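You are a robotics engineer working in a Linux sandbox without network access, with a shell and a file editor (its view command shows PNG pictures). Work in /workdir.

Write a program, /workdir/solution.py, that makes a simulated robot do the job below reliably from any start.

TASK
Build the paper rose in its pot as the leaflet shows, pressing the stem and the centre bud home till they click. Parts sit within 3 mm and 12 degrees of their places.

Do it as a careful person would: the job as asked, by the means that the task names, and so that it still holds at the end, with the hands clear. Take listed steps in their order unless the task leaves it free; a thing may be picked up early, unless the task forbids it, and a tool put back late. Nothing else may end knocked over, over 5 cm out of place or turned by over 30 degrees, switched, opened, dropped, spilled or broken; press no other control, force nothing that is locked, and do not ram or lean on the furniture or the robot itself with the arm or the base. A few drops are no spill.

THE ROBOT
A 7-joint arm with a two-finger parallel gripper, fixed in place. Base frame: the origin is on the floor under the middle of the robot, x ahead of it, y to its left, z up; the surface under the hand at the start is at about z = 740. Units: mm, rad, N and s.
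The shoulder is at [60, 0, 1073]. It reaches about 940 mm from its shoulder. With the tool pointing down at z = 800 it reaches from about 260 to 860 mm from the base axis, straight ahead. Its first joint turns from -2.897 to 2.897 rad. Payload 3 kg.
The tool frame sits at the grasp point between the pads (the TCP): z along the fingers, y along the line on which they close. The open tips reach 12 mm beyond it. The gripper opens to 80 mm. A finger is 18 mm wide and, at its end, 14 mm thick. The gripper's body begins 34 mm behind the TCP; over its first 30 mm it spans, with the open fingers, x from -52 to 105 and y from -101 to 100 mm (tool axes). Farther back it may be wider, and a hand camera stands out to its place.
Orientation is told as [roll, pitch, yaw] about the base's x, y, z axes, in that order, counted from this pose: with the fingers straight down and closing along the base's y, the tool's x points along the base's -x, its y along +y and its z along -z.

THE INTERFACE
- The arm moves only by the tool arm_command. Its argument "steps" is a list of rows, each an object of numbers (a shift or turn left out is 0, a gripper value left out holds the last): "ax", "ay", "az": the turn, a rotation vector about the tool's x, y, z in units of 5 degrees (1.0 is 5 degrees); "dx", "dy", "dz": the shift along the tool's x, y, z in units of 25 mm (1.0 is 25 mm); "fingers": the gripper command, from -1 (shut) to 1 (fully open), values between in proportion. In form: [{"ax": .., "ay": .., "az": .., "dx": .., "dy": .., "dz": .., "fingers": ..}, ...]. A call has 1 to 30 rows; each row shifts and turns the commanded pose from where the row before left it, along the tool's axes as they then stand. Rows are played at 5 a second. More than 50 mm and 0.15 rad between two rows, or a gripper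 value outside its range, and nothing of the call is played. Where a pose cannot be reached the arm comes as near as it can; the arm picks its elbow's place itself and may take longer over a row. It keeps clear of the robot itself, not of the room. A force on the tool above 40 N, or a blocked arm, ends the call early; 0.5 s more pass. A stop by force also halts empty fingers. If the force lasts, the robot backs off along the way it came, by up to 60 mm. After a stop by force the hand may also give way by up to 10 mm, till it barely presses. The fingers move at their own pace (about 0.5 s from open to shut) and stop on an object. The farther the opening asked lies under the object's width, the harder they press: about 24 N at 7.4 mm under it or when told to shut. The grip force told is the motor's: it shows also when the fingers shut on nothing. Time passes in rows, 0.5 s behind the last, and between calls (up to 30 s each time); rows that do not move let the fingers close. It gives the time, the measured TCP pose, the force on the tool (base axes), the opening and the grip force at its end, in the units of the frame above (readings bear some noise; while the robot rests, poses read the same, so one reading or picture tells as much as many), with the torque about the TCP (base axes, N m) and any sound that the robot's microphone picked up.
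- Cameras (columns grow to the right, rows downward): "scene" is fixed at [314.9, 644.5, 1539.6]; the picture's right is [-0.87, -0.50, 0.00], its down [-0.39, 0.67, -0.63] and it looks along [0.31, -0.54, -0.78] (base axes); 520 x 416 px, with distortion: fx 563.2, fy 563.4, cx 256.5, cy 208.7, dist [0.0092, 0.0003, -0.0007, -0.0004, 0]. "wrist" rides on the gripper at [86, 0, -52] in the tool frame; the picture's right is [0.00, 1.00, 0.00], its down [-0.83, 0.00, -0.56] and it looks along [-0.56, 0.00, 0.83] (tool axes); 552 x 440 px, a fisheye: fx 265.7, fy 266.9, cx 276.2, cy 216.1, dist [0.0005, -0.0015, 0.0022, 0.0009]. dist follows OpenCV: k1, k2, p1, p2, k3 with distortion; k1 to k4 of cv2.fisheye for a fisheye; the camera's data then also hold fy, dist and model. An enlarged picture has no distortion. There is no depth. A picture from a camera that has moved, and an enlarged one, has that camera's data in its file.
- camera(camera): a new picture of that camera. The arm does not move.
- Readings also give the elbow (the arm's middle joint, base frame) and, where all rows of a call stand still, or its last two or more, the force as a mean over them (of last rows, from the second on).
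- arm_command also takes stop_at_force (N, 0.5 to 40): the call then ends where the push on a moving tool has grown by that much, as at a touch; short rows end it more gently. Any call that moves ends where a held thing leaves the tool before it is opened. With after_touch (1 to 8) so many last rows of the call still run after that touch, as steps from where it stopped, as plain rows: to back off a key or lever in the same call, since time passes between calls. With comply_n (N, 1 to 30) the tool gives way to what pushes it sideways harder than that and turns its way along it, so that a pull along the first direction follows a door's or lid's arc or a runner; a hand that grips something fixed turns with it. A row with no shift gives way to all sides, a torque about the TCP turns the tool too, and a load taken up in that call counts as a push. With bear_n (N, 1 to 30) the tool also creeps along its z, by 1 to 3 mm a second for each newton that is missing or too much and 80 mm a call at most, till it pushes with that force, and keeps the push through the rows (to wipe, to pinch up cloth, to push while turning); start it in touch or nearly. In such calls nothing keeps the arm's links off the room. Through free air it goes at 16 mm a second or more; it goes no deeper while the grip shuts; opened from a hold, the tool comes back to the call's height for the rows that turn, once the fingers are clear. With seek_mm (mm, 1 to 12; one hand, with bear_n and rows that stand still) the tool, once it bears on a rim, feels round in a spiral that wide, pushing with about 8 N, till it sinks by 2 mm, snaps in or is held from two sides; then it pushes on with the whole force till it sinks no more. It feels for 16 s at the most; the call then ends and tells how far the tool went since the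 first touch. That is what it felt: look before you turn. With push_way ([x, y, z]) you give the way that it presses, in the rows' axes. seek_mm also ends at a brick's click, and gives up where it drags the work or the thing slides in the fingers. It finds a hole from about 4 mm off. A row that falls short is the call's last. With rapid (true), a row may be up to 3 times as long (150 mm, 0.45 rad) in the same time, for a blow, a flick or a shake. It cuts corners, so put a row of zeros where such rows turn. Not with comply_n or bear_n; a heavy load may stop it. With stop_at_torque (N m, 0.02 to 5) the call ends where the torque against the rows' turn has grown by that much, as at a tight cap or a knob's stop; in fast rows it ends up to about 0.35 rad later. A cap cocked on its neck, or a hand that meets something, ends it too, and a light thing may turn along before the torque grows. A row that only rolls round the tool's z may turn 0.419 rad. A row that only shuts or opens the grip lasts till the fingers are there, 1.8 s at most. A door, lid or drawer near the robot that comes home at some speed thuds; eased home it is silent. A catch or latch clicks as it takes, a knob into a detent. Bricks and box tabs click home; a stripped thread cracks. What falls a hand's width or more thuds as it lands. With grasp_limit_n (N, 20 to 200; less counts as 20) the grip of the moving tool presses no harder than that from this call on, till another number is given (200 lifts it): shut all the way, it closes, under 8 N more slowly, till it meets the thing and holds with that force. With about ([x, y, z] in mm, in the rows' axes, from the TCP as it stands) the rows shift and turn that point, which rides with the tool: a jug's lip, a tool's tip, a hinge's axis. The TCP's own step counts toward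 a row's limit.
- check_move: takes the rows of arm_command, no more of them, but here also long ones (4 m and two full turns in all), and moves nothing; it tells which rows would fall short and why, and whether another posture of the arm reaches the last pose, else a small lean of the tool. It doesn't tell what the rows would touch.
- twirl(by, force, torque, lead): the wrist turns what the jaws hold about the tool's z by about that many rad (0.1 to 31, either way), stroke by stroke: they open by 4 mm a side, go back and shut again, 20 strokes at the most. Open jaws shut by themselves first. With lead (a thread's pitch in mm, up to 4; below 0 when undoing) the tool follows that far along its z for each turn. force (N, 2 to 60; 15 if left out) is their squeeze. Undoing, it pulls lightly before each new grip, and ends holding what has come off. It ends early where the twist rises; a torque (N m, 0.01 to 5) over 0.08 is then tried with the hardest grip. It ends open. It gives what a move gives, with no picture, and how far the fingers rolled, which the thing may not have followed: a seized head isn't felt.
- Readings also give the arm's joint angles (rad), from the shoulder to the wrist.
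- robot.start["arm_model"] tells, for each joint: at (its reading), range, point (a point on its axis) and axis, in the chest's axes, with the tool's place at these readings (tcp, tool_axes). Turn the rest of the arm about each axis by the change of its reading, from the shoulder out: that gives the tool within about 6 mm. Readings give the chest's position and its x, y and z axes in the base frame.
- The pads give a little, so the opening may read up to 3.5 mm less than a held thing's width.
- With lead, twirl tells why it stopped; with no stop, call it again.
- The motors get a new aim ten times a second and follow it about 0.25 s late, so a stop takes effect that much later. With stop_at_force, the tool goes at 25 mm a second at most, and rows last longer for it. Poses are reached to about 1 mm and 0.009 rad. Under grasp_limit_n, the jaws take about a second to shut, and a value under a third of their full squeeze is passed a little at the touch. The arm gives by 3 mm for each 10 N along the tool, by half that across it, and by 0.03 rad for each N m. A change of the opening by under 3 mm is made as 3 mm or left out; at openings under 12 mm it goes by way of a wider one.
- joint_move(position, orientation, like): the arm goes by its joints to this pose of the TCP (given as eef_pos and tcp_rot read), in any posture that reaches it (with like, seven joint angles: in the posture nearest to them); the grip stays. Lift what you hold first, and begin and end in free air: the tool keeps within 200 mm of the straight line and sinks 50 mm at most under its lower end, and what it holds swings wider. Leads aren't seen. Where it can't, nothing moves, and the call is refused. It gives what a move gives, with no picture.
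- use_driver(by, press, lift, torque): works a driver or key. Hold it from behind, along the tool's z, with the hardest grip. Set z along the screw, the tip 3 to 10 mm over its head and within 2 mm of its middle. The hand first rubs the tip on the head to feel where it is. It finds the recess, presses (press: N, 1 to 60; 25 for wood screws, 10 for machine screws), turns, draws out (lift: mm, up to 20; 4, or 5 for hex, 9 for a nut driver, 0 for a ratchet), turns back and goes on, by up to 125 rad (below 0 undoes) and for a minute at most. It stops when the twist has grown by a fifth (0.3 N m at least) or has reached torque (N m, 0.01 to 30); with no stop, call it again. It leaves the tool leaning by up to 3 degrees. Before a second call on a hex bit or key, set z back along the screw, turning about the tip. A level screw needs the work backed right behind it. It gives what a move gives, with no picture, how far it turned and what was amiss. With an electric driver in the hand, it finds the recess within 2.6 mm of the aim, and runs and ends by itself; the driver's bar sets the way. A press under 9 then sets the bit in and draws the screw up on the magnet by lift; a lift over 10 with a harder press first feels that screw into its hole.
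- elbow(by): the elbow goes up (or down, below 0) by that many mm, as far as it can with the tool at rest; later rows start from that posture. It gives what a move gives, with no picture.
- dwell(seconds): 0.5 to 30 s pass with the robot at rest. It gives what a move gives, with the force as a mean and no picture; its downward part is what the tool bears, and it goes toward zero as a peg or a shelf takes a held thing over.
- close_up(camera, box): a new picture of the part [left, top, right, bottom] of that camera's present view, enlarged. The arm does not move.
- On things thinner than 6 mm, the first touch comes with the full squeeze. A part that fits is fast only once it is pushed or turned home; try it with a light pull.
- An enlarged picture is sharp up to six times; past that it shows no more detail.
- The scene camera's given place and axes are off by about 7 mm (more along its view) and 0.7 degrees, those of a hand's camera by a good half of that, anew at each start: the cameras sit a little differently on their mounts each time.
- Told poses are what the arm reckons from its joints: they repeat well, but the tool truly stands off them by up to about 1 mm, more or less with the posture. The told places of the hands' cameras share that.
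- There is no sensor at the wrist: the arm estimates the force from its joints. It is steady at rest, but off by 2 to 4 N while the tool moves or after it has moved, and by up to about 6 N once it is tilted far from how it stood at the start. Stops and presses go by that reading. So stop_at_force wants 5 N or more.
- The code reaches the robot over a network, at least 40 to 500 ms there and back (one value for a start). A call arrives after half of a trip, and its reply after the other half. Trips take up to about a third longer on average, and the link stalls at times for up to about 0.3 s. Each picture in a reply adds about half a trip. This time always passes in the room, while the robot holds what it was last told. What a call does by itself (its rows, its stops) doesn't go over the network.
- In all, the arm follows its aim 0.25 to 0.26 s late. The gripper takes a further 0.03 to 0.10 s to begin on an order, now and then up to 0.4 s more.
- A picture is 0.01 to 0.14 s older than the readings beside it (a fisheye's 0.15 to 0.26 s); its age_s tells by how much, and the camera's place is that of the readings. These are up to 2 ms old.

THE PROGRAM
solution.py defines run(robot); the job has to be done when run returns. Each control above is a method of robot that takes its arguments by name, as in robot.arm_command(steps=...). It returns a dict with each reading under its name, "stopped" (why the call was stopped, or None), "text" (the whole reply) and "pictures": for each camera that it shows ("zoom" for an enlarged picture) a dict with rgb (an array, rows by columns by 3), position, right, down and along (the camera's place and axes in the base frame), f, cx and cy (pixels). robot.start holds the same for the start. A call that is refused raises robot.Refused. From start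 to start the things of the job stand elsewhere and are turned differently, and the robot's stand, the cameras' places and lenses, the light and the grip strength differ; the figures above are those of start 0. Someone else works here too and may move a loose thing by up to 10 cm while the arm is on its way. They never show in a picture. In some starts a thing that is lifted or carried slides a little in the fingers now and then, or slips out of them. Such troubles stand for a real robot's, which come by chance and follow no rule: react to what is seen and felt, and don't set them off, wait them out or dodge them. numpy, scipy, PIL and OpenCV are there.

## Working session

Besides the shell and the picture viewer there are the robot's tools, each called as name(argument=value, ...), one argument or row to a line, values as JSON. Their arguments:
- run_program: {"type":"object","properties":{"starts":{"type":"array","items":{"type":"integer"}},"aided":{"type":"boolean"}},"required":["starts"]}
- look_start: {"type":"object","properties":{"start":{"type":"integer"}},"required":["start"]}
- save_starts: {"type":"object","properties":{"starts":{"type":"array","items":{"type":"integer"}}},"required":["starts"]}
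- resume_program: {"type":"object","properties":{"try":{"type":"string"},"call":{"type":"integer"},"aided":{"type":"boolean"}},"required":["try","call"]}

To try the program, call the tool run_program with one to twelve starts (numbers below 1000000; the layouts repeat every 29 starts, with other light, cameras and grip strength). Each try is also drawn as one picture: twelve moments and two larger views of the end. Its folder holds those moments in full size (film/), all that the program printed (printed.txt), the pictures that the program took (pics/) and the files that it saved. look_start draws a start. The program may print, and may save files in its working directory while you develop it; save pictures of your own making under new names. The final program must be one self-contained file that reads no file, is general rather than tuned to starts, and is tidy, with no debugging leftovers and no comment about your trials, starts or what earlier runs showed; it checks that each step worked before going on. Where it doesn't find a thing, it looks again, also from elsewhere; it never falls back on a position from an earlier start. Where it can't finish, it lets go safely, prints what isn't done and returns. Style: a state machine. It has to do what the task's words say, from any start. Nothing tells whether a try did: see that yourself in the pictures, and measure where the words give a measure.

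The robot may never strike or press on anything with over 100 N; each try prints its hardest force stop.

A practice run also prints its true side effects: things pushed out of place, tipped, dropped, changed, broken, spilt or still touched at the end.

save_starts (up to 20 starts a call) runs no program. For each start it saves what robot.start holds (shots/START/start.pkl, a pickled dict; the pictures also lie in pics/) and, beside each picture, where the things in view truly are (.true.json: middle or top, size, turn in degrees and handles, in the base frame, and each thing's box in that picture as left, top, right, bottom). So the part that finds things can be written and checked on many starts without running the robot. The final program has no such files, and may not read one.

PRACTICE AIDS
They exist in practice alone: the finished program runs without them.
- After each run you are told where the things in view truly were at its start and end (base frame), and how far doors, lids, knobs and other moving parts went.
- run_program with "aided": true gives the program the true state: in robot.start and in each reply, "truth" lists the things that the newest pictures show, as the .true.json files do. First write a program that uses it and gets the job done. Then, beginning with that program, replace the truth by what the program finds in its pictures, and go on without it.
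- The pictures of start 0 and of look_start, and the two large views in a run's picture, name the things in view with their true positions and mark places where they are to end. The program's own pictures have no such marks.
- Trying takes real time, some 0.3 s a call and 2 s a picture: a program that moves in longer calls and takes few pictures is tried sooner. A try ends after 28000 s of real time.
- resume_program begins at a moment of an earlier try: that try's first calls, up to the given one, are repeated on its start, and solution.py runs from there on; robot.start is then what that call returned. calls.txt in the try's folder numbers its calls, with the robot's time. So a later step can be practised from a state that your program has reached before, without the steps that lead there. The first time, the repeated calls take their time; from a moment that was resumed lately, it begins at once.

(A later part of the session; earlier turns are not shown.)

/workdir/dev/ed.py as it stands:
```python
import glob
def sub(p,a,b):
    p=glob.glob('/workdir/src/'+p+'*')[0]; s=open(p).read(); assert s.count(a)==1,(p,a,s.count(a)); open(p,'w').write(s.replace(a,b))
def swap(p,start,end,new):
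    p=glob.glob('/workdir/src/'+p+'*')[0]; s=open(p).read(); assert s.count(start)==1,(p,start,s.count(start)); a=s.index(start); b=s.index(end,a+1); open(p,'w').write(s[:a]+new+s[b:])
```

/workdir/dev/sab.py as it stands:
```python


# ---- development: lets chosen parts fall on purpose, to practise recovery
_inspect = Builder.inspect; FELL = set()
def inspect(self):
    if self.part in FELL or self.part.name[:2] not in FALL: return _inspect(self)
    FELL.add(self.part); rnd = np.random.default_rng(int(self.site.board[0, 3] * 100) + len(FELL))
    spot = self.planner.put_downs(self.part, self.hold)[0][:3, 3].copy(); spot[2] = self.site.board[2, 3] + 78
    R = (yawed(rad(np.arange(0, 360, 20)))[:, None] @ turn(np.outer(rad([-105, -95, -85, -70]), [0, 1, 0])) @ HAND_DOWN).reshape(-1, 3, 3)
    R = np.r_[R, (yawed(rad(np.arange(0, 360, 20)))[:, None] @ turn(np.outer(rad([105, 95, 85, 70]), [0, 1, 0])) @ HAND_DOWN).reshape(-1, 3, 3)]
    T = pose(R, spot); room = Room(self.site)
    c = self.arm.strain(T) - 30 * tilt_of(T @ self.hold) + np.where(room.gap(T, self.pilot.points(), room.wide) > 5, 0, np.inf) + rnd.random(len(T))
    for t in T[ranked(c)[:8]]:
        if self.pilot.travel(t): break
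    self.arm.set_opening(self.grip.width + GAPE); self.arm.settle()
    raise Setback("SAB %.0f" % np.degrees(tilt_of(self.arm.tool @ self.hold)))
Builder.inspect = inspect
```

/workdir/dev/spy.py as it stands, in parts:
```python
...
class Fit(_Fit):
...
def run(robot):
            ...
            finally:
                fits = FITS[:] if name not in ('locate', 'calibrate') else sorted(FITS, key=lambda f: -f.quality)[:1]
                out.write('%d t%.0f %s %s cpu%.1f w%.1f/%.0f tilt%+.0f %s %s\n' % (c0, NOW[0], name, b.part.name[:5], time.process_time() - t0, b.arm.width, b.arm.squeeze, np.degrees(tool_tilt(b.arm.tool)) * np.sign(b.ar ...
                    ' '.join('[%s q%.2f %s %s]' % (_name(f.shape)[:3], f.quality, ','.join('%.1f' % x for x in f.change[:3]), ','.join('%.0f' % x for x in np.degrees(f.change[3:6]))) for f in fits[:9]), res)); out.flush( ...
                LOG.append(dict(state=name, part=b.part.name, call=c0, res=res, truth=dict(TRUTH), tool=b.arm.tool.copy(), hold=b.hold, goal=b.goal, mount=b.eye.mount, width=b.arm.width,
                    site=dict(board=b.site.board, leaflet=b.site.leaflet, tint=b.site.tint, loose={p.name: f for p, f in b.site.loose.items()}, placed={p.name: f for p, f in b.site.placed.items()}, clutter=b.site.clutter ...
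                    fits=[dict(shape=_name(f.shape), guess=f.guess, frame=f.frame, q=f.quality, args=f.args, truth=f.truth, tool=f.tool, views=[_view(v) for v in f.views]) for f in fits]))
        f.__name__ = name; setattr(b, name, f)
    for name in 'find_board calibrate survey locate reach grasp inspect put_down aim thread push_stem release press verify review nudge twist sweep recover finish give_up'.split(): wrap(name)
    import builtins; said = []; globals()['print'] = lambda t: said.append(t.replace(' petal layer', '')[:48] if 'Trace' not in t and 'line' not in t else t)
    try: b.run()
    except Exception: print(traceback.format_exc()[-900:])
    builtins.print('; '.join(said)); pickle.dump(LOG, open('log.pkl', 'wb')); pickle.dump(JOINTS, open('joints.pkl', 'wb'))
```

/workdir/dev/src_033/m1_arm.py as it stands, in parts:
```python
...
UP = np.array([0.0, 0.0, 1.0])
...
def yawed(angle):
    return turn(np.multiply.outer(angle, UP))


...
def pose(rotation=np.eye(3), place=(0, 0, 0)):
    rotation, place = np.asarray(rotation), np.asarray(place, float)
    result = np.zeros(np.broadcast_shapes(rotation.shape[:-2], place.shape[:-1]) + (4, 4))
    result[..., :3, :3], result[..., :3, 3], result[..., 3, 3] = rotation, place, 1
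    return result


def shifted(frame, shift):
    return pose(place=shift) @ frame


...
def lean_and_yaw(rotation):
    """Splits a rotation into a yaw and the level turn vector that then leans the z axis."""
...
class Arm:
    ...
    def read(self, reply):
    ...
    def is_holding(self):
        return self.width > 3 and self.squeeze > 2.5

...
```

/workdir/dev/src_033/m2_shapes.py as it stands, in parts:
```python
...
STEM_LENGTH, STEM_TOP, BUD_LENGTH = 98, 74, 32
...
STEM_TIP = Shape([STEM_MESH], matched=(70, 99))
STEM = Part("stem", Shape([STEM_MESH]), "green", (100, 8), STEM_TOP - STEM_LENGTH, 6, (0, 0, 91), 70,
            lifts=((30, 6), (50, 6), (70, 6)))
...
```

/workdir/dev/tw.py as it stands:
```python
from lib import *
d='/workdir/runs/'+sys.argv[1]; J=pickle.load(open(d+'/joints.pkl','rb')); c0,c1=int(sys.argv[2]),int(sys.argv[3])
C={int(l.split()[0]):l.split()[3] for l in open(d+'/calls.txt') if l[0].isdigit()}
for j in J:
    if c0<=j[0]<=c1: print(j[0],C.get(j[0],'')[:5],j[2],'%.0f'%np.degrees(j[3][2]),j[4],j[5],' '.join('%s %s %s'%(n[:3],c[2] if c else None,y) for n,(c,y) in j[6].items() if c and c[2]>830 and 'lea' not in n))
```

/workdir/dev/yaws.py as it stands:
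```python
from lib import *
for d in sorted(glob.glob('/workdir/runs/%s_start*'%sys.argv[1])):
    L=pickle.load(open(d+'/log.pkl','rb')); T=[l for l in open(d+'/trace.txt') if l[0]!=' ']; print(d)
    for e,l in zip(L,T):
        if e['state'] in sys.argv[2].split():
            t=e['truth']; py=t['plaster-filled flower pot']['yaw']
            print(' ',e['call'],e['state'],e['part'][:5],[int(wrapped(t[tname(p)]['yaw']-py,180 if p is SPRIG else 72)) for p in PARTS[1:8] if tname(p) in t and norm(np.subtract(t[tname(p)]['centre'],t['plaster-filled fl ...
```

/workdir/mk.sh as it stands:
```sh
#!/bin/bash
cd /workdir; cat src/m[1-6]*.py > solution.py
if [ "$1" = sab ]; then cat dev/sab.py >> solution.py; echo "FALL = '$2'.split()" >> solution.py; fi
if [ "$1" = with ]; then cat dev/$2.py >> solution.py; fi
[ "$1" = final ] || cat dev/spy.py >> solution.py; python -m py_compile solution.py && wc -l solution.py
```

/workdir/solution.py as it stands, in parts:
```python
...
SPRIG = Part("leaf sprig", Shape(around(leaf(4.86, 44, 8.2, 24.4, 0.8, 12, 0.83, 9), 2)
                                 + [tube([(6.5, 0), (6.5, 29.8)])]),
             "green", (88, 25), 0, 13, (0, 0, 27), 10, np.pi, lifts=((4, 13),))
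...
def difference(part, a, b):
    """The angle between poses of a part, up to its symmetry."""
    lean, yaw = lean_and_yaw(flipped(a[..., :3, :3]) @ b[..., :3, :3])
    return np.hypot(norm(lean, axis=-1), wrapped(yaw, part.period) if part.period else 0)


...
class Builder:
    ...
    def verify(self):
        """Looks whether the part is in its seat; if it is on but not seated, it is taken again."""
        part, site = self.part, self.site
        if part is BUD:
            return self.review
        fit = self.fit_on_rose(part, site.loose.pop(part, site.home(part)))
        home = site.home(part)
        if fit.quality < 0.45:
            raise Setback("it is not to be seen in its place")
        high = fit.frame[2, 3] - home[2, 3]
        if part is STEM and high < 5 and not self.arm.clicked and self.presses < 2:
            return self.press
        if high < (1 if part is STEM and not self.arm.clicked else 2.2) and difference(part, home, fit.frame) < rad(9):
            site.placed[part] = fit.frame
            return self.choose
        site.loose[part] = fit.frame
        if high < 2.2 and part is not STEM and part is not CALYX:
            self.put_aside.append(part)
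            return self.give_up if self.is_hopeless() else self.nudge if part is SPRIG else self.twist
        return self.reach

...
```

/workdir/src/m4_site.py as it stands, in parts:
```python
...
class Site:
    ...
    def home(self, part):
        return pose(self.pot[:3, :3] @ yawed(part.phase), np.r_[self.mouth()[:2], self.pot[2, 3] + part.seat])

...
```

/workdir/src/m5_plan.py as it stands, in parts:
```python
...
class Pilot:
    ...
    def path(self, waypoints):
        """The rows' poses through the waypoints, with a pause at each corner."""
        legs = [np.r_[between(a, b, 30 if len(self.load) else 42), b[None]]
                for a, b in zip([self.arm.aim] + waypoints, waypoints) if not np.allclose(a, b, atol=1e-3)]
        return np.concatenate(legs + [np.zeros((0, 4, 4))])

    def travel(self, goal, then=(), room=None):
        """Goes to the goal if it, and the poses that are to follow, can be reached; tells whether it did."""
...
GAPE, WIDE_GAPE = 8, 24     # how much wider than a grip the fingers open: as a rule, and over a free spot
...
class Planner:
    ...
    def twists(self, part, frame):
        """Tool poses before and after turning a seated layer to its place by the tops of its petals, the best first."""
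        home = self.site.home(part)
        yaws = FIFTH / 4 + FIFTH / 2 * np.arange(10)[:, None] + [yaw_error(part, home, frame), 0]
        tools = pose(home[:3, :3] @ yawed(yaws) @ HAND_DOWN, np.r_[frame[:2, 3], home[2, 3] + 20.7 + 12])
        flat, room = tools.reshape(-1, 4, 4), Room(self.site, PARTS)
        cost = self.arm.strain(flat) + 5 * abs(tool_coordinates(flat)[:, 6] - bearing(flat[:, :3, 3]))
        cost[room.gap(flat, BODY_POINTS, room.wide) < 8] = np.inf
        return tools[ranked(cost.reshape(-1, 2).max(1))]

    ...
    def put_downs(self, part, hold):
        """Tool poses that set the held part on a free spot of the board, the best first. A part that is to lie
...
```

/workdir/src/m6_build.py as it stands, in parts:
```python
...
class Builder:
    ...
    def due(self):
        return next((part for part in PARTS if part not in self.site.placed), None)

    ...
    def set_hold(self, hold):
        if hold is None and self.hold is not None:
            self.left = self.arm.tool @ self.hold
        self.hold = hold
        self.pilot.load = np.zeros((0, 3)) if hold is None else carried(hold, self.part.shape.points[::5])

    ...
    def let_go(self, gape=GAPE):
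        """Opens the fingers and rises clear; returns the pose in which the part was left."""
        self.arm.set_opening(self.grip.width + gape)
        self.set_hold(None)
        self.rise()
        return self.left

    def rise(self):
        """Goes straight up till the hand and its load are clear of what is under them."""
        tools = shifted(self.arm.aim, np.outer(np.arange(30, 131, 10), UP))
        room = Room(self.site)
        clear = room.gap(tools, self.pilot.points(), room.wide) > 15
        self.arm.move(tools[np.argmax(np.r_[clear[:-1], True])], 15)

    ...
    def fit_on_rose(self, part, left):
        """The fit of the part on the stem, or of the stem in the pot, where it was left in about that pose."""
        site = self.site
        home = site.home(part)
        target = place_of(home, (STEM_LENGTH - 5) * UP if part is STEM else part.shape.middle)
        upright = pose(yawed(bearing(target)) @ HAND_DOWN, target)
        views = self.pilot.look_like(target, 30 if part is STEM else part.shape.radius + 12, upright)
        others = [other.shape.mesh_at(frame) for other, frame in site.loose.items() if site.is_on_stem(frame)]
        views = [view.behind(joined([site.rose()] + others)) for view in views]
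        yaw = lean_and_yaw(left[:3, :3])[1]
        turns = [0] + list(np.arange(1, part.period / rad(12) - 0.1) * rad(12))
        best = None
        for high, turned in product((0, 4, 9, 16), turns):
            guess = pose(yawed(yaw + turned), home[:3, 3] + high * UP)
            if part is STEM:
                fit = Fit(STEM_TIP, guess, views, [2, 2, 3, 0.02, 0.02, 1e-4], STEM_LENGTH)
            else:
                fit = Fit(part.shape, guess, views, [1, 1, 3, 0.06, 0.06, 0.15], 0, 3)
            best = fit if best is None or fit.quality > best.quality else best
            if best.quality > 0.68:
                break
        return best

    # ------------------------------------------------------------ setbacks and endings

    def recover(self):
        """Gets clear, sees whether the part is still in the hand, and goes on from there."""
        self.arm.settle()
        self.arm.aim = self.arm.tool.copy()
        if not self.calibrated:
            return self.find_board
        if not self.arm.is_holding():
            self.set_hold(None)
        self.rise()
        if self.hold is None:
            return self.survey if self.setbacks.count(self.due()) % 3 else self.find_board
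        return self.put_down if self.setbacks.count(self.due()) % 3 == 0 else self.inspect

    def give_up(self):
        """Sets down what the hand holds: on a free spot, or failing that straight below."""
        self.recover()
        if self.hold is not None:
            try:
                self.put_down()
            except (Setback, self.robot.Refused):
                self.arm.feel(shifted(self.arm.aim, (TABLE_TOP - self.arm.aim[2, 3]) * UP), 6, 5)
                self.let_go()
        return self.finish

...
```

```bash
cd /workdir; cat > /tmp/e.py <<'E'
import sys; sys.path.insert(0,'/workdir/dev')
from ed import *
swap('m6', "        yaw = lean_and_yaw(left[:3, :3])[1]", "    # ------------------------------------------------------------ setbacks", '''        yaws = lean_and_yaw(left[:3, :3])[1] + np.arange(0, max(part.period - 0.01, 0.01), rad(12))
        fits = []
        for high in (0, 4, 9, 16):
            for guess in pose(yawed(yaws), home[:3, 3] + high * UP):
                if part is STEM:
                    fits.append(Fit(STEM_TIP, guess, views, [2, 2, 3, 0.02, 0.02, 1e-4], STEM_LENGTH))
                else:
                    fits.append(Fit(part.shape, guess, views, [1, 1, 3, 0.06, 0.06, 0.15], 0, 3))
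            if max(fit.quality for fit in fits) > 0.68:
                break
        return max(fits, key=lambda fit: fit.quality)

''')
sub('m6', '''        if not self.arm.is_holding():
            self.set_hold(None)
        self.rise()
        if self.hold is None:
            return self.survey if self.setbacks.count(self.due()) % 3 else self.find_board
        return self.put_down if self.setbacks.count(self.due()) % 3 == 0 else self.inspect
''', '''        if self.arm.width < 3:
            self.set_hold(None)
        self.rise()
        if self.hold is None:
            return self.survey if self.setbacks.count(self.due()) % 3 else self.find_board
        if not self.arm.is_holding():
            return self.shed
        return self.put_down if self.setbacks.count(self.due()) % 3 == 0 else self.inspect

    def shed(self):
        """Opens the hand low over a free spot, in case a part that has slipped still hangs between the fingers."""
        tools = self.planner.put_downs(self.part, self.hold)[:10]
        self.set_hold(None)
        for tool in tools:
            if self.pilot.travel(shifted(tool, 35 * UP)):
                break
        self.let_go(WIDE_GAPE)
        return self.survey
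''')
sub('m6', '''        self.recover()
        if self.hold is not None:
''', '''        self.recover()
        if self.arm.is_holding():
''')
s=open('/workdir/dev/spy.py').read()
s=s.replace("twist sweep recover","twist sweep shed recover")
open('/workdir/dev/spy.py','w').write(s)
E
python /tmp/e.py; grep -n "def recover" -A48 src/m6_build.py; python dev/tw.py 037_start43 435 452 | cut -c1-150;  grep -v "^ " runs/037_start43/trace.txt | cut -c1-150 | sed -n 44,80p
```

```text
490:    def recover(self):
491-        """Gets clear, sees whether the part is still in the hand, and goes on from there."""
492-        self.arm.settle()
493-        self.arm.aim = self.arm.tool.copy()
494-        if not self.calibrated:
495-            return self.find_board
496-        if self.arm.width < 3:
497-            self.set_hold(None)
498-        self.rise()
499-        if self.hold is None:
500-            return self.survey if self.setbacks.count(self.due()) % 3 else self.find_board
501-        if not self.arm.is_holding():
502-            return self.shed
503-        return self.put_down if self.setbacks.count(self.due()) % 3 == 0 else self.inspect
504-
505-    def shed(self):
506-        """Opens the hand low over a free spot, in case a part that has slipped still hangs between the fingers."""
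507-        tools = self.planner.put_downs(self.part, self.hold)[:10]
508-        self.set_hold(None)
509-        for tool in tools:
510-            if self.pilot.travel(shifted(tool, 35 * UP)):
511-                break
512-        self.let_go(WIDE_GAPE)
513-        return self.survey
514-
515-    def give_up(self):
516-        """Sets down what the hand holds: on a free spot, or failing that straight below."""
517-        self.recover()
518-        if self.arm.is_holding():
519-            try:
520-                self.put_down()
521-            except (Setback, self.robot.Refused):
522-                self.arm.feel(shifted(self.arm.aim, (TABLE_TOP - self.arm.aim[2, 3]) * UP), 6, 5)
523-                self.let_go()
524-        return self.finish
525-
526-    def finish(self):
527-        """Leaves the open hand well clear of the rose."""
528-        self.arm.move(shifted(self.arm.aim, 50 * UP))
529-        self.arm.set_opening(80)
530-
531-
532-def run(robot):
533-    Builder(robot).run()
436 arm_c [568.8, 561.2, 932.8] 48 60.4 [-0.4, -0.6, -0.3] gre 839.0 99.0 whi 860.0 29.0 cre 863.0 -136.0
438 arm_c [507.1, 562.4, 914.7] 28 60.4 [1.5, 0.2, -0.6] gre 839.0 99.0 whi 860.0 29.0 cre 863.0 -136.0
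439 arm_c [507.8, 562.0, 893.1] 28 60.4 [1.1, -0.5, 1.2] gre 839.0 99.0 whi 860.0 29.0 cre 863.0 -136.0
440 dwell [507.6, 562.0, 893.0] 28 60.4 [1.0, -0.6, 0.8] gre 839.0 99.0 whi 860.0 29.0 cre 863.0 -136.0
441 arm_c [506.2, 562.7, 892.1] 28 60.4 [0.8, -0.9, 0.8] gre 839.0 99.0 whi 860.0 29.0 cre 863.0 -136.0
442 dwell [507.3, 562.2, 892.5] 28 60.4 [0.5, -0.1, 0.1] gre 839.0 99.0 whi 860.0 29.0 cre 863.0 -136.0
443 arm_c [506.2, 562.0, 884.5] 28 60.4 [0.8, -0.3, 0.8] gre 839.0 99.0 whi 860.0 29.0 cre 863.0 -136.0
444 arm_c [506.3, 562.0, 884.7] 28 48.2 [0.8, -0.3, 0.7] gre 839.0 99.0 whi 860.0 29.0 cre 863.0 -137.0
445 arm_c [506.4, 562.2, 889.7] 28 44.8 [0.0, -0.3, -1.2] gre 839.0 99.0 whi 860.0 29.0 cre 864.0 -137.0
446 dwell [506.4, 562.1, 889.6] 28 44.8 [0.0, -0.3, -1.0] gre 839.0 99.0 whi 860.0 29.0 cre 864.0 -137.0
447 arm_c [506.1, 561.9, 919.2] 28 44.8 [0.9, -1.8, -0.6] gre 839.0 99.0 whi 860.0 29.0 cre 863.0 -137.0
449 arm_c [274.9, 660.8, 1031.0] 45 44.8 [0.9, -1.1, -0.3] gre 839.0 99.0 whi 860.0 29.0 cre 863.0 -137.0
450 dwell [275.1, 660.7, 1031.4] 45 44.8 [0.8, -1.7, -0.4] gre 839.0 99.0 whi 860.0 29.0 cre 863.0 -137.0
338 t407 locate cream cpu3.1 w69.0/0 tilt+0 [cre q0.73 -1.3,-1.3,-0.1 -10,18,7] 
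347 t415 reach cream cpu1.2 w59.7/0 tilt-0 [cre q0.83 -0.7,-0.1,-0.1 -0,0,0] 
352 t423 grasp cream cpu0.2 w49.0/18 tilt-0 [cre q0.68 -0.6,0.6,0.7 1,-0,0] 
359 t424 inspect cream cpu0.2 w49.0/17 tilt-0 [cre q0.67 0.4,0.3,-0.1 1,-0,2] 
361 t426 aim cream cpu0.7 w45.1/0 tilt-1  SETBACK a move ended early: stopped in row 5: the held thing left the tool; the commanded pose is now the me
362 t428 recover cream cpu0.0 w45.1/0 tilt-1  
364 t439 survey cream cpu0.6 w45.1/0 tilt+15  
376 t447 locate cream cpu2.8 w45.1/0 tilt+0 [cre q0.72 -0.0,-0.1,0.2 -0,-0,-8] 
385 t456 reach cream cpu1.1 w60.1/0 tilt-0 [cre q0.83 -0.6,-0.1,-0.1 -0,0,-0] 
391 t468 grasp cream cpu0.2 w49.3/17 tilt-0 [cre q0.68 -0.4,0.2,0.6 2,-0,1] 
403 t469 inspect cream cpu0.2 w49.3/17 tilt-0 [cre q0.68 -0.1,0.1,0.5 1,-1,0] 
405 t478 aim cream cpu0.6 w48.4/13 tilt+2 [tip q0.94 -0.2,-0.1,-0.2 -0,0,-0] 
413 t490 thread cream cpu0.5 w48.4/12 tilt+2 [cre q0.70 0.4,-0.4,0.3 0,-1,10] [cre q0.68 -0.5,0.0,-0.2 1,-1,2] 
425 t492 release cream cpu0.0 w60.4/0 tilt+2  
427 t498 verify cream cpu0.6 w60.4/0 tilt+0 [cre q0.79 0.2,-0.2,0.3 -0,-0,-0] 
435 t508 twist cream cpu0.1 w44.8/0 tilt+0  SETBACK a move ended early: stopped in row 2: the held thing left the tool; the commanded pose is now the 
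445 t510 recover cream cpu0.1 w44.8/0 tilt+0  
447 t520 survey cream cpu0.6 w44.8/0 tilt+15  
459 t530 locate cream cpu3.1 w44.8/0 tilt-15 [cre q0.28 -0.5,4.4,0.3 2,0,7] SETBACK it is not where it was expected
468 t534 recover cream cpu0.0 w44.8/0 tilt-15  
469 t547 find_board cream cpu0.7 w44.8/0 tilt+15  
483 t565 calibrate cream cpu5.6 w44.8/0 tilt-0 [pot q0.62 0.7,2.6,-0.0 0,0,0] 
504 t591 survey cream cpu1.6 w44.8/0 tilt+15  
528 t591 locate cream cpu0.0 w44.8/0 tilt+15  
528 t600 verify cream cpu2.0 w44.8/0 tilt-0 [cre q0.51 0.3,0.3,1.2 1,-2,2] [cre q0.59 0.4,0.7,1.3 1,-2,10] [cre q0.77 -0.1,0.3,0.2 -0,-0,9] 
537 t616 twist cream cpu0.2 w60.0/0 tilt-0  
550 t621 verify white cpu0.8 w60.0/0 tilt-0 [whi q0.76 -0.3,-0.2,0.0 -0,-0,0] 
558 t626 verify cream cpu0.8 w60.0/0 tilt-0 [cre q0.79 -0.2,-0.3,0.1 -0,-0,-1] 
566 t634 locate pale  cpu2.4 w60.0/0 tilt-0 [pal q0.79 -2.1,-0.2,1.7 -11,9,-15] 
575 t645 reach pale  cpu1.1 w51.0/0 tilt+0 [pal q0.79 0.3,-0.3,0.2 0,0,2] 
582 t655 grasp pale  cpu0.2 w40.4/13 tilt+0 [pal q0.76 -0.2,-0.3,0.1 -2,1,2] 
591 t656 inspect pale  cpu0.3 w40.4/14 tilt+0 [pal q0.76 -0.2,-0.4,0.1 -2,1,2] 
593 t659 aim pale  cpu0.5 w36.3/0 tilt+0  SETBACK a move ended early: stopped in row 6: the held thing left the tool; the commanded pose is now the me
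594 t661 recover pale  cpu0.1 w36.3/0 tilt+0  
596 t674 survey pale  cpu0.9 w36.3/0 tilt+8  
609 t682 locate pale  cpu3.2 w36.3/0 tilt+0 [pal q0.79 -0.1,0.1,0.5 -18,-5,-10] 
617 t691 reach pale  cpu1.7 w52.3/0 tilt-0 [pal q0.80 -0.2,-0.4,0.0 1,0,-0] 
```

```bash
cd /workdir; cat > /tmp/e.py <<'E'
import sys; sys.path.insert(0,'/workdir/dev')
from ed import *
sub('m6', '''        self.recover()
        if self.arm.is_holding():
''', '''        self.recover()
        if self.hold is not None:
''')
sub('m5', "home[2, 3] + 20.7 + 12", "home[2, 3] + 20.5 + 12")
E
python /tmp/e.py; ./mk.sh; cat dev/rep.py
```

```text
2091 solution.py
"""Summary of runs: end state against the truth, misses in threading."""
import sys,glob,re,pickle,numpy as np
for d in sorted(sum([glob.glob('/workdir/runs/%s_start*'%r) for r in sys.argv[1:]],[]),key=lambda d:int(d.split('start')[1])):
    o=[];feel=[]
    for l in open(d+'/trace.txt'):
        w=l.split()
        if w[0]=='feel': feel.append(('T' if w[1]=='True' else '')+re.sub(r'\s+',' ',l[l.index('['):].strip()).replace('[ ','['))
        elif w[0] in('call','check:'):
            if 'stopped' in l: o.append('STOP(%s)'%l[l.index('stopped')+8:][:70].strip())
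        else:
            if w[2]=='thread' and len(feel)>2: o.append(w[3]+''.join(feel[:-1][:4]))
            if w[2]=='put_down': o.append('put:'+w[3])
            if 'SETBACK' in l: o.append('%s/%s!'%(w[2],w[3]))
            if w[2]=='thread' and w[3]=='centr': o.append('bud'+re.search(r'tilt(\S+)',l).group(1))
            feel=[]
    print(d.split('start')[1],' '.join(o))
```

run_program(
  starts=[30,32,58,71,72,73,74,47],
  aided=true,
)

```text
start 30: the program ran to its end; ended at 833 s after 686 calls; force stops 0; side effects: none; picture: runs/038_start30/film.png
truly, at the start (base frame, mm): leaf sprig middle [422.0, 695.0, 764.0], turned -98.0 degrees; green calyx middle [301.0, 607.0, 759.0], turned -150.0 degrees; white petal layer middle [716.0, 387.0, 760.0], turned -120.0 degrees; cream petal layer middle [349.0, 438.0, 751.0], turned -119.0 degrees; pale pink petal layer middle [629.0, 365.0, 760.0], turned -153.0 degrees; deep pink petal layer middle [611.0, 229.0, 760.0], turned 172.0 degrees; red petal layer middle [451.0, 241.0, 751.0], turned -75.0 degrees; rose stem middle [525.0, 588.0, 798.0], turned -45.0 degrees; centre bud middle [521.0, 394.0, 764.0], turned -45.0 degrees; plaster-filled flower pot middle [578.0, 493.0, 774.0], turned -45.0 degrees; rose project board middle [549.0, 465.0, 754.0], turned -45.0 degrees
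truly, at the end (base frame, mm): leaf sprig middle [578.0, 493.0, 814.0], turned 135.0 degrees; green calyx middle [577.0, 491.0, 839.0], turned -117.0 degrees; white petal layer middle [578.0, 493.0, 860.0], turned 99.0 degrees; cream petal layer middle [578.0, 493.0, 863.0], turned 28.0 degrees; pale pink petal layer middle [578.0, 493.0, 866.0], turned 168.0 degrees; deep pink petal layer middle [578.0, 493.0, 869.0], turned 171.0 degrees; red petal layer middle [578.0, 493.0, 872.0], turned -118.0 degrees; centre bud middle [578.0, 493.0, 880.0], turned -38.0 degrees; plaster-filled flower pot middle [578.0, 493.0, 774.0], turned -45.0 degrees; rose project board middle [549.0, 465.0, 754.0], turned -45.0 degrees; rose leaflet middle [744.0, 655.0, 873.0], turned -49.0 degrees
cream: a move ended early: stopped in row 3: the; The rose is built.

start 32: the program ran to its end; ended at 824 s after 614 calls; force stops 0; side effects: none; picture: runs/038_start32/film.png
truly, at the start (base frame, mm): leaf sprig middle [615.0, 385.0, 764.0], turned -130.0 degrees; green calyx middle [505.0, 334.0, 759.0], turned -102.0 degrees; white petal layer middle [607.0, -139.0, 760.0], turned 81.0 degrees; cream petal layer middle [631.0, 247.0, 760.0], turned 103.0 degrees; pale pink petal layer middle [716.0, -38.0, 760.0], turned -56.0 degrees; deep pink petal layer middle [455.0, -34.0, 751.0], turned 60.0 degrees; red petal layer middle [527.0, -185.0, 760.0], turned 54.0 degrees; rose stem middle [687.0, 195.0, 798.0], turned -90.0 degrees; centre bud middle [566.0, 97.0, 757.0], turned 33.0 degrees
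truly, at the end (base frame, mm): leaf sprig middle [657.0, 90.0, 814.0], turned -89.0 degrees; green calyx middle [656.0, 92.0, 839.0], turned 126.0 degrees; white petal layer middle [658.0, 90.0, 860.0], turned 124.0 degrees; cream petal layer middle [657.0, 90.0, 863.0], turned -16.0 degrees; pale pink petal layer middle [657.0, 90.0, 866.0], turned -19.0 degrees; deep pink petal layer middle [657.0, 90.0, 869.0], turned 54.0 degrees; red petal layer middle [657.0, 90.0, 872.0], turned -17.0 degrees; centre bud middle [657.0, 90.0, 880.0], turned 105.0 degrees; plaster-filled flower pot middle [657.0, 90.0, 774.0], turned -90.0 degrees; rose project board middle [617.0, 90.0, 754.0], turned -90.0 degrees; rose leaflet middle [888.0, 119.0, 873.0], turned -89.0 degrees
The rose is built.

start 58: the program ran to its end; ended at 724 s after 639 calls; force stops 0; side effects: none; picture: runs/038_start58/film.png
truly, at the start (base frame, mm): leaf sprig middle [686.0, 428.0, 764.0], turned -109.0 degrees; green calyx middle [460.0, 68.0, 750.0], turned -34.0 degrees; white petal layer middle [622.0, -5.0, 760.0], turned 178.0 degrees; cream petal layer middle [605.0, 373.0, 760.0], turned 100.0 degrees; pale pink petal layer middle [564.0, 282.0, 760.0], turned -62.0 degrees; deep pink petal layer middle [597.0, -76.0, 760.0], turned -47.0 degrees; red petal layer middle [693.0, 333.0, 760.0], turned 164.0 degrees; rose stem middle [687.0, 295.0, 798.0], turned -90.0 degrees; centre bud middle [569.0, 177.0, 757.0], turned -18.0 degrees; rose project board middle [617.0, 190.0, 754.0], turned -90.0 degrees; plaster-filled flower pot middle [657.0, 190.0, 774.0], turned -90.0 degrees
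truly, at the end (base frame, mm): leaf sprig middle [657.0, 190.0, 814.0], turned 90.0 degrees; green calyx middle [659.0, 189.0, 839.0], turned -18.0 degrees; white petal layer middle [657.0, 190.0, 860.0], turned -91.0 degrees; cream petal layer middle [657.0, 190.0, 863.0], turned -90.0 degrees; pale pink petal layer middle [657.0, 190.0, 866.0], turned -19.0 degrees; deep pink petal layer middle [657.0, 190.0, 869.0], turned -162.0 degrees; red petal layer middle [657.0, 190.0, 872.0], turned 52.0 degrees; centre bud middle [657.0, 190.0, 880.0], turned 28.0 degrees; plaster-filled flower pot middle [657.0, 190.0, 774.0], turned -90.0 degrees; rose project board middle [617.0, 190.0, 754.0], turned -90.0 degrees; rose leaflet middle [876.0, 156.0, 873.0], turned -90.0 degrees
The rose is built.

start 71: the program ran to its end; ended at 915 s after 620 calls; force stops 0; side effects: none; picture: runs/038_start71/film.png
truly, at the start (base frame, mm): leaf sprig middle [308.0, 692.0, 764.0], turned 67.0 degrees; green calyx middle [363.0, 784.0, 759.0], turned 116.0 degrees; white petal layer middle [360.0, 370.0, 751.0], turned 147.0 degrees; cream petal layer middle [204.0, 717.0, 760.0], turned 142.0 degrees; pale pink petal layer middle [722.0, 457.0, 760.0], turned -128.0 degrees; deep pink petal layer middle [580.0, 330.0, 760.0], turned -131.0 degrees; red petal layer middle [552.0, 530.0, 760.0], turned 122.0 degrees; rose stem middle [419.0, 694.0, 798.0], turned -45.0 degrees; centre bud middle [350.0, 570.0, 757.0], turned 41.0 degrees; rose project board middle [443.0, 571.0, 754.0], turned -45.0 degrees; plaster-filled flower pot middle [472.0, 599.0, 774.0], turned -45.0 degrees
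truly, at the end (base frame, mm): leaf sprig middle [472.0, 599.0, 814.0], turned 135.0 degrees; green calyx middle [471.0, 601.0, 839.0], turned 99.0 degrees; white petal layer middle [472.0, 599.0, 860.0], turned 169.0 degrees; cream petal layer middle [472.0, 599.0, 863.0], turned 29.0 degrees; pale pink petal layer middle [471.0, 599.0, 866.0], turned 99.0 degrees; deep pink petal layer middle [471.0, 599.0, 869.0], turned 173.0 degrees; red petal layer middle [471.0, 599.0, 872.0], turned 28.0 degrees; centre bud middle [472.0, 599.0, 880.0], turned -67.0 degrees; plaster-filled flower pot middle [472.0, 599.0, 774.0], turned -45.0 degrees; rose project board middle [443.0, 571.0, 754.0], turned -45.0 degrees; rose leaflet middle [648.0, 774.0, 873.0], turned -42.0 degrees
The rose is built.

start 72: the program ran to its end; ended at 916 s after 721 calls; force stops 0; side effects: none; picture: runs/038_start72/film.png
truly, at the start (base frame, mm): leaf sprig middle [416.0, 718.0, 764.0], turned -72.0 degrees; green calyx middle [337.0, 621.0, 759.0], turned 180.0 degrees; white petal layer middle [688.0, 361.0, 760.0], turned 88.0 degrees; cream petal layer middle [312.0, 535.0, 760.0], turned -155.0 degrees; pale pink petal layer middle [600.0, 278.0, 760.0], turned -114.0 degrees; deep pink petal layer middle [477.0, 379.0, 760.0], turned -43.0 degrees; red petal layer middle [547.0, 453.0, 760.0], turned 115.0 degrees; rose stem middle [454.0, 659.0, 798.0], turned -45.0 degrees; centre bud middle [422.0, 534.0, 757.0], turned 143.0 degrees; plaster-filled flower pot middle [507.0, 564.0, 774.0], turned -45.0 degrees; rose project board middle [479.0, 535.0, 754.0], turned -45.0 degrees
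truly, at the end (base frame, mm): leaf sprig middle [507.0, 564.0, 814.0], turned 135.0 degrees; green calyx middle [506.0, 566.0, 839.0], turned 99.0 degrees; white petal layer middle [507.0, 563.0, 860.0], turned 100.0 degrees; cream petal layer middle [507.0, 563.0, 863.0], turned 98.0 degrees; pale pink petal layer middle [507.0, 564.0, 866.0], turned -116.0 degrees; deep pink petal layer middle [507.0, 563.0, 869.0], turned -45.0 degrees; red petal layer middle [507.0, 564.0, 872.0], turned 96.0 degrees; centre bud middle [507.0, 563.0, 880.0], turned -110.0 degrees; plaster-filled flower pot middle [507.0, 563.0, 774.0], turned -45.0 degrees; rose project board middle [479.0, 535.0, 754.0], turned -45.0 degrees; rose leaflet middle [676.0, 737.0, 873.0], turned -42.0 degrees
cream: a move ended early: stopped in row 5: the; The rose is built.

start 73: the program ran to its end; ended at 714 s after 647 calls; force stops 0; side effects: none; picture: runs/038_start73/film.png
truly, at the start (base frame, mm): leaf sprig middle [613.0, 341.0, 764.0], turned -107.0 degrees; green calyx middle [781.0, 324.0, 759.0], turned 7.0 degrees; white petal layer middle [661.0, 6.0, 760.0], turned -157.0 degrees; cream petal layer middle [636.0, 483.0, 760.0], turned -56.0 degrees; pale pink petal layer middle [776.0, 59.0, 760.0], turned 171.0 degrees; deep pink petal layer middle [579.0, -83.0, 760.0], turned 149.0 degrees; red petal layer middle [544.0, 19.0, 760.0], turned 116.0 degrees; rose stem middle [737.0, 295.0, 798.0], turned -90.0 degrees; centre bud middle [627.0, 188.0, 757.0], turned -132.0 degrees
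truly, at the end (base frame, mm): leaf sprig middle [706.0, 189.0, 814.0], turned -91.0 degrees; green calyx middle [709.0, 189.0, 839.0], turned -18.0 degrees; white petal layer middle [707.0, 189.0, 860.0], turned 54.0 degrees; cream petal layer middle [707.0, 190.0, 863.0], turned -92.0 degrees; pale pink petal layer middle [707.0, 189.0, 866.0], turned -161.0 degrees; deep pink petal layer middle [707.0, 190.0, 869.0], turned -90.0 degrees; red petal layer middle [707.0, 189.0, 872.0], turned 52.0 degrees; centre bud middle [707.0, 190.0, 880.0], turned -109.0 degrees; plaster-filled flower pot middle [707.0, 190.0, 774.0], turned -90.0 degrees; rose project board middle [667.0, 190.0, 754.0], turned -90.0 degrees; rose leaflet middle [935.0, 211.0, 873.0], turned -84.0 degrees
The rose is built.

start 74: the program ran to its end; ended at 720 s after 598 calls; force stops 0; side effects: none; picture: runs/038_start74/film.png
truly, at the start (base frame, mm): leaf sprig middle [130.0, 717.0, 764.0], turned -61.0 degrees; green calyx middle [209.0, 826.0, 759.0], turned 66.0 degrees; white petal layer middle [624.0, 456.0, 760.0], turned -60.0 degrees; cream petal layer middle [193.0, 626.0, 757.0], turned 134.0 degrees; pale pink petal layer middle [437.0, 412.0, 760.0], turned -167.0 degrees; deep pink petal layer middle [525.0, 461.0, 760.0], turned -56.0 degrees; red petal layer middle [542.0, 331.0, 760.0], turned 129.0 degrees; rose stem middle [383.0, 730.0, 798.0], turned -45.0 degrees; centre bud middle [336.0, 605.0, 757.0], turned -177.0 degrees
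truly, at the end (base frame, mm): leaf sprig middle [437.0, 634.0, 814.0], turned 144.0 degrees; green calyx middle [438.0, 635.0, 839.0], turned 28.0 degrees; white petal layer middle [436.0, 634.0, 860.0], turned -118.0 degrees; cream petal layer middle [436.0, 634.0, 863.0], turned -46.0 degrees; pale pink petal layer middle [436.0, 634.0, 866.0], turned -116.0 degrees; deep pink petal layer middle [436.0, 634.0, 869.0], turned 172.0 degrees; red petal layer middle [436.0, 634.0, 872.0], turned -117.0 degrees; centre bud middle [436.0, 634.0, 880.0], turned -95.0 degrees; plaster-filled flower pot middle [436.0, 634.0, 774.0], turned -45.0 degrees; rose project board middle [408.0, 606.0, 754.0], turned -45.0 degrees; rose leaflet middle [565.0, 846.0, 873.0], turned -50.0 degrees
The rose is built.

start 47: the program ran to its end; ended at 828 s after 645 calls; force stops 0; side effects: none; picture: runs/038_start47/film.png
truly, at the start (base frame, mm): leaf sprig middle [780.0, 339.0, 764.0], turned -81.0 degrees; green calyx middle [654.0, 488.0, 750.0], turned 14.0 degrees; white petal layer middle [581.0, -146.0, 760.0], turned 56.0 degrees; cream petal layer middle [572.0, 447.0, 757.0], turned -4.0 degrees; pale pink petal layer middle [570.0, 166.0, 760.0], turned 28.0 degrees; deep pink petal layer middle [459.0, 63.0, 751.0], turned 53.0 degrees; red petal layer middle [656.0, -69.0, 760.0], turned -101.0 degrees; rose stem middle [737.0, 245.0, 798.0], turned -90.0 degrees; centre bud middle [660.0, 208.0, 757.0], turned 8.0 degrees
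truly, at the end (base frame, mm): leaf sprig middle [707.0, 140.0, 814.0], turned -89.0 degrees; green calyx middle [705.0, 140.0, 839.0], turned -162.0 degrees; white petal layer middle [707.0, 140.0, 860.0], turned 55.0 degrees; cream petal layer middle [707.0, 140.0, 863.0], turned -90.0 degrees; pale pink petal layer middle [707.0, 140.0, 866.0], turned 55.0 degrees; deep pink petal layer middle [707.0, 140.0, 869.0], turned 53.0 degrees; red petal layer middle [707.0, 140.0, 872.0], turned 126.0 degrees; centre bud middle [707.0, 140.0, 880.0], turned -142.0 degrees; plaster-filled flower pot middle [707.0, 140.0, 774.0], turned -90.0 degrees; rose project board middle [667.0, 140.0, 754.0], turned -90.0 degrees; rose leaflet middle [921.0, 83.0, 873.0], turned -87.0 degrees
The rose is built.
```

```bash
cd /workdir; python dev/yaws.py 038 "finish"; python dev/yaws.py 038 "verify release thread" | grep -A12 start74; python dev/rep.py 038; grep -v "^ " runs/038_start74/trace.txt | cut -c1-200 | sed -n 12,30p
```

```text
/workdir/runs/038_start30
  684 finish centr [0, 0, 0, 1, -3, 0, -1] w79.8/0 
/workdir/runs/038_start32
  612 finish centr [1, 0, -2, 2, -1, 0, 1] w79.4/0 
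/workdir/runs/038_start47
  643 finish centr [1, 0, 1, 0, 1, -1, 0] w80.1/0 
/workdir/runs/038_start58
  637 finish centr [0, 0, -1, 0, -1, 0, -2] w80.0/0 
/workdir/runs/038_start71
  618 finish centr [0, 0, -2, 2, 0, 2, 1] w80.2/0 
/workdir/runs/038_start72
  719 finish centr [0, 0, 1, -1, 1, 0, -3] w80.0/0 
/workdir/runs/038_start73
  645 finish centr [-1, 0, 0, -2, 1, 0, -2] w79.7/0 
/workdir/runs/038_start74
  596 finish centr [9, 1, -1, -1, 1, 1, 0] w79.7/0 
/workdir/runs/038_start74
  78 thread stem [] w5.4/23 
  96 release stem [] w14.4/0 
  98 verify stem [] w14.4/0 
  151 thread leaf  [0] w12.5/22 
  163 release leaf  [9] w21.4/0 
  165 verify leaf  [9] w21.4/0 
  208 thread calyx [9, 1] w38.1/18 
  220 release calyx [9, 1] w49.3/0 
  223 verify calyx [9, 1] w49.3/0 
  264 thread white [9, 1, -1] w57.0/19 
  281 release white [9, 1, -1] w69.1/0 
  283 verify white [9, 1, -1] w69.1/0 
30 stem[-0.2 -0.4 6.5][0. 0. -7.8] leaf[-0.8 -0.1 6.3][0.3 0.3 -8.3] calyx[0.5 0.2 5.9][-0.1 0.2 -7.7] white[-0.4 0.4 6.1][0.5 -0.2 -8.1] STOP(in row 3: the held thing left the tool; the commanded pose is now the) grasp/cream! cream[-0.6 -0.3 6.4][0.2 0.3 -8.3] pale[-0.2 0.1 5.5]T[-0.7 0.1 -0.9][1.3 -0.1 5.8][1.5 0. -6.5] deep[-0.5 0.3 6. ][-0.2 -0.7 -5.3] red[-0. 0.3 5.5]T[-0.1 -0.1 -0.8][1.2 0.5 5.6][0.7 -0.2 -3.5] centr[-0.7 0.3 5.8][0.1 0.1 -4.5] bud-3
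32 stem[0.1 -0.3 6. ][-0.4 -1. -7.7] leaf[0. 1. 6.]T[-0.4 0.9 -0.7][1.3 -0. 5.7][1. -0.3 -7.7] calyx[-0. -0.1 6. ][-0.1 0.4 -8.6] white[0.8 0. 6.1][0.2 0.4 -7.6] cream[0.2 0.1 5.7][0.1 -0.1 -8.1] pale[-0.2 0.1 5.8][-0.2 -0.3 -6.9] deep[-0.1 0.2 6.2][0.2 -0. -6.6] red[-0.2 0.3 5.6][-0.1 -0.4 -5.4] centr[-0.4 -0. 5.6][-0.3 -0.1 -3.9] bud+89 STOP(in row 24: the force on the tool changed by as much as was asked; the)
47 stem[0.2 0.5 6. ][0.2 0.6 -8.3] leaf[-0.5 -0. 6. ][-0.1 -0. -7.9] calyx[0.5 -0.1 6.2][0.5 0.5 -8.1] white[-0. 0.2 5.8][-0.1 -0.1 -8.2] cream[-0.2 0.4 5.6][0.4 0.1 -8.7] pale[0.5 -0.3 6. ][0.4 0.2 -6.4] deep[-0.3 -0.6 6. ][-0.1 -0.2 -7.9] red[-0.7 -0. 6.1]T[-0.7 -0.1 -0.8][1.9 -0.8 5.7][1.3 -0.4 -3.6] put:centr centr[0.1 0.1 6.8][-0.3 -0.4 -4.2] bud-63 STOP(in row 24: the force on the tool changed by as much as was asked; the)
58 stem[0.4 -0.4 6.7][0.1 0. -7.9] leaf[-0.2 -0.3 5.3][0.3 0.1 -7.9] calyx[0.2 0. 6.1][-0.1 0.9 -8.5] white[-0.1 -0.8 6.4][0.3 0.6 -8.4] cream[0.2 -0.2 5.6][-0.1 -0.5 -7.8] pale[0.3 -0.5 5.5][-0.1 0.3 -7.3] deep[-0.5 0.5 5.9][0.2 0.4 -5.7] red[-0.2 0. 5.8][-0.1 -0. -4.5] put:centr centr[-0. -0.4 6.4][0.1 -0.3 -3.5] bud+1 STOP(in row 24: the force on the tool changed by as much as was asked; the)
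71 stem[-0. 0.7 6.1][0.4 0. -7.5] leaf[-0.1 0.6 6.4][0.1 0.1 -8.7] calyx[-0.3 -0.9 5.7][0.4 0.1 -7.9] white[-0.9 -0.4 5.8][-0.2 0.1 -7.7] cream[-0.3 0.2 5.9][0.5 -0.5 -8.8] pale[-0.2 -0.2 6.1][0.1 0.1 -8.7] deep[0.2 -0.4 6. ][-0.1 -0.1 -6.2] red[-0.4 -0.3 6.2][0.4 -0. -5.8] centr[0.1 -0. 5.5][0.3 0. -5.6] bud-46 STOP(in row 24: the force on the tool changed by as much as was asked; the)
72 stem[-0.2 0.2 6.1][-0.3 -0. -8.4] STOP(in row 24: the force on the tool changed by as much as was asked; the) leaf[-0.1 0.1 5.9]T[-0.5 0. -0.6][1.1 0.1 5.7][1.7 0.3 -8. ] calyx[-0.1 0.3 5.8][-0.3 -0.2 -7.8] white[0.8 -0.7 4.7][-0.3 0.1 -7.9] STOP(in row 5: the held thing left the tool; the commanded pose is now the) aim/cream! cream[-0.2 -0. 5.8][0.3 -0.2 -8. ] pale[-0.4 0. 5.4][-0.1 -0.4 -7.3] deep[-0.2 -0.3 6. ][0.7 0.2 -5.5] red[0.3 0.3 5.6]T[0.1 0.6 -1.3][0.7 -0.6 5.7][0.9 -0.4 -5.2] put:centr centr[0.2 0. 6.2][0.2 -0.5 -3.4] bud-63 STOP(in row 24: the force on the tool changed by as much as was asked; the)
73 stem[-0.3 0.1 6.1][0.2 0.1 -7.9] leaf[-0.5 -0.1 5.7][-0.3 -0.3 -8.1][1.2 0.1 5.7][0.7 -0.1 -7.5] calyx[1.4 -0.9 5.3][-0.2 0.1 -8.3] white[-0.2 0.2 5.6][0.1 0.3 -7.9] cream[-0.6 0.7 4.8][0.3 0. -7.8] pale[-0.8 1.1 4.8][-0. -0.1 -8. ] deep[-0.3 -0.6 6.4][-0.2 0.1 -4.7] red[0.3 0.3 5.8][-0.5 -0. -4.9] put:centr centr[-0.1 0.6 6.3][-0.2 -0.1 -4.5] bud-63 STOP(in row 24: the force on the tool changed by as much as was asked; the)
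74 stem[-0.3 0.3 5.9][0.1 0.5 -8.1] leaf[-0.5 -0.1 6.6][-0.2 -0.4 -7.9] calyx[0.2 0.4 5.8][-0.8 0.3 -8.5] white[0.3 -0.2 5.7][-0.6 0.2 -7.8] cream[-0.2 -0.4 6.7][0.7 -0.2 -7.7] pale[-0.4 -0.5 6. ][0.6 0.5 -8.4] deep[0.2 0.4 6.3][-0.1 0.3 -7.1] red[0.2 -0.1 5.8][-0.2 0.2 -4.5] centr[-0. 0.1 5.8][0.1 -0.3 -3.8] bud-93 STOP(in row 24: the force on the tool changed by as much as was asked; the)
98 t121 verify stem cpu0.6 w14.4/0 tilt+0 [tip q0.95 0.2,0.2,-1.0 0,-0,-0] 
106 t130 locate centr cpu1.9 w14.4/0 tilt-0 [cen q0.90 -0.3,0.3,-1.0 -1,-7,-0] 
117 t138 locate leaf  cpu5.7 w14.4/0 tilt+0 [lea q0.95 2.5,1.1,-0.1 14,-32,2] 
125 t156 reach leaf  cpu3.5 w21.4/0 tilt-0 [lea q0.93 -0.3,-0.2,-0.5 0,-1,-0] 
133 t165 grasp leaf  cpu0.1 w12.5/22 tilt-0 [lea q0.93 1.0,-0.2,-0.9 0,-0,1] 
140 t166 inspect leaf  cpu0.1 w12.5/22 tilt-0 [lea q0.93 0.1,-0.2,-0.2 0,-0,1] 
142 t178 aim leaf  cpu1.3 w12.5/21 tilt-1 [tip q0.92 -0.0,-0.1,0.2 -0,0,0] 
151 t196 thread leaf  cpu0.6 w12.5/22 tilt-1 [lea q0.91 0.0,-0.1,-0.0 0,-0,0] [lea q0.88 0.0,0.0,-0.0 0,0,0] 
163 t198 release leaf  cpu0.1 w21.4/0 tilt-0  
165 t204 verify leaf  cpu3.8 w21.4/0 tilt+0 [lea q0.44 -0.2,-0.1,-0.7 -0,1,9] [lea q0.95 -0.3,-0.1,-0.6 -0,0,-3] [lea q0.18 0.0,0.1,-0.6 0,-0,-2] [lea q0.19 -0.1,-0.0,-0.7 0,-0,-0] [lea q0.23 -0.2,0.1
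173 t220 locate calyx cpu3.8 w21.4/0 tilt+15 [cal q0.95 -0.9,0.0,-0.3 0,-0,12] 
184 t233 reach calyx cpu1.4 w49.6/0 tilt-20 [cal q0.98 -0.0,0.2,-0.4 0,0,-0] 
191 t242 grasp calyx cpu0.2 w38.4/19 tilt-20 [cal q0.83 -3.0,0.0,1.9 -0,-2,1] 
198 t244 inspect calyx cpu0.1 w38.4/18 tilt-20 [cal q0.84 -1.2,0.2,0.6 -0,-2,1] 
200 t252 aim calyx cpu0.7 w38.4/19 tilt-18 [tip q0.94 0.1,0.1,-0.0 0,-0,-0] 
208 t267 thread calyx cpu0.5 w38.1/18 tilt-18 [cal q0.84 -0.3,-0.0,0.2 0,0,0] [cal q0.85 -0.3,-0.0,0.1 -0,-0,-0] 
220 t271 release calyx cpu0.1 w49.3/0 tilt-18  
223 t279 verify calyx cpu2.5 w49.3/0 tilt-0 [cal q0.80 0.1,-0.5,-0.6 1,0,1] [cal q0.80 0.1,-0.5,-0.6 0,0,-11] [cal q0.37 -0.0,-0.5,-0.7 0,0,7] [cal q0.39 0.0,-0.6,-0.6 0,0,-3] [cal q0.40 0.2,-0.5,-0.6
231 t287 locate white cpu3.3 w49.3/0 tilt+0 [whi q0.73 -0.6,-0.1,-0.3 -3,9,22] 
```

```bash
cd /workdir; cat > /tmp/e.py <<'E'
import sys; sys.path.insert(0,'/workdir/dev')
from ed import *
sub('m6', '''        if high < (1 if part is STEM and not self.arm.clicked else 2.2) and difference(part, home, fit.frame) < rad(9):
''', '''        seated = high < (1 if part is STEM and not self.arm.clicked else 2.2)
        if seated and difference(part, home, fit.frame) < rad(7 if part is SPRIG else 9):
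''')
E
python /tmp/e.py; ./mk.sh final; awk 'length>120{print FILENAME": "FNR}' solution.py; python - <<'E'
import re,ast,collections
s=open('/workdir/solution.py').read(); t=ast.parse(s)
names=set()
for n in ast.walk(t):
    if isinstance(n,(ast.FunctionDef,ast.ClassDef)): names.add(n.name)
    if isinstance(n,ast.Name) and isinstance(n.ctx,ast.Store): names.add(n.id)
    if isinstance(n,ast.Attribute) and isinstance(n.ctx,ast.Store): names.add(n.attr)
    if isinstance(n,ast.arg): names.add(n.arg)
    if isinstance(n,ast.alias): names.add(n.asname or n.name)
c=collections.Counter(re.findall(r'\w+',s))
print([n for n in names if c[n]<2])
for f in ast.walk(t):
    if isinstance(f,ast.FunctionDef):
        st={n.id for n in ast.walk(f) if isinstance(n,ast.Name) and isinstance(n.ctx,ast.Store)}|{a.arg for a in f.args.args}
        ld={n.id for n in ast.walk(f) if isinstance(n,ast.Name) and isinstance(n.ctx,ast.Load)}
        u=st-ld-{'_','self'}
        if u: print(f.name,u)
E
grep -n "print\|open(\|truth\|DBG" solution.py; sed -n '/^def board_from_afar/,/^def colours/p' solution.py; python -m pyflakes solution.py 2>&1 | head
```

```text
2035 solution.py
[]
roughness {'part'}
988:        printed = self.leaflet_heights() > 30
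990:                 if not (printed[self.cells(self.on_board(blob.place))] or self.is_rose(blob, top.view))]
1543:                print(f"{self.part.name}: {trouble}")
1549:        print("Not done: " + ", ".join(missing) if missing else "The rose is built.")
def board_from_afar(views, height):
    """A first pose of the board from pictures of the whole table, or None."""
    x, y = np.meshgrid(np.arange(-200, 1400, 4.0), np.arange(-1200, 1200, 4.0))
    points = np.stack([x, y, np.full_like(x, height)], -1)
    green, count = np.zeros(x.shape, np.float32), np.zeros(x.shape, np.float32)
    for view in views:
        pixels, seen = view_of(view, points)
        green += seen * greenness(sampled(view.rgb, pixels))
        count += seen
    contrast, spot, angle = find_rectangle(green / np.maximum(count, 1), 4, rad(np.arange(0, 180, 2.5)))
    if contrast < 0.05:
        return None
    place = points[0, 0] + np.r_[4 * spot, 0]
    facing_away = (yawed(angle)[:, 1] @ place) > 0
    return pose(yawed(angle + np.pi * (not facing_away)), place)


def view_of(view, points):
    """The pixels of points, and which of them lie in the picture and clear of the hand."""
    local = view.local(points)
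    pixels = view.pixels(local)
    free = np.zeros(view.size[::-1], np.uint8)
    free[3:-3, 3:-3] = 255
    for triangle in view.blockers:
        corners = view.pixels(triangle).round().astype(np.int32)
        cv2.fillConvexPoly(free, corners, 0)
        cv2.polylines(free, [corners], True, 0, 25)
    seen = (sampled(free, pixels) == 255) & (local[..., 2] > 0.52 * norm(local, axis=-1))
    if len(view.blockers):
        seen &= local[..., 1] < 0.65 * local[..., 2]
    return pixels, seen


def colours(rgb, tint):
python3.13: No module named pyflakes
```

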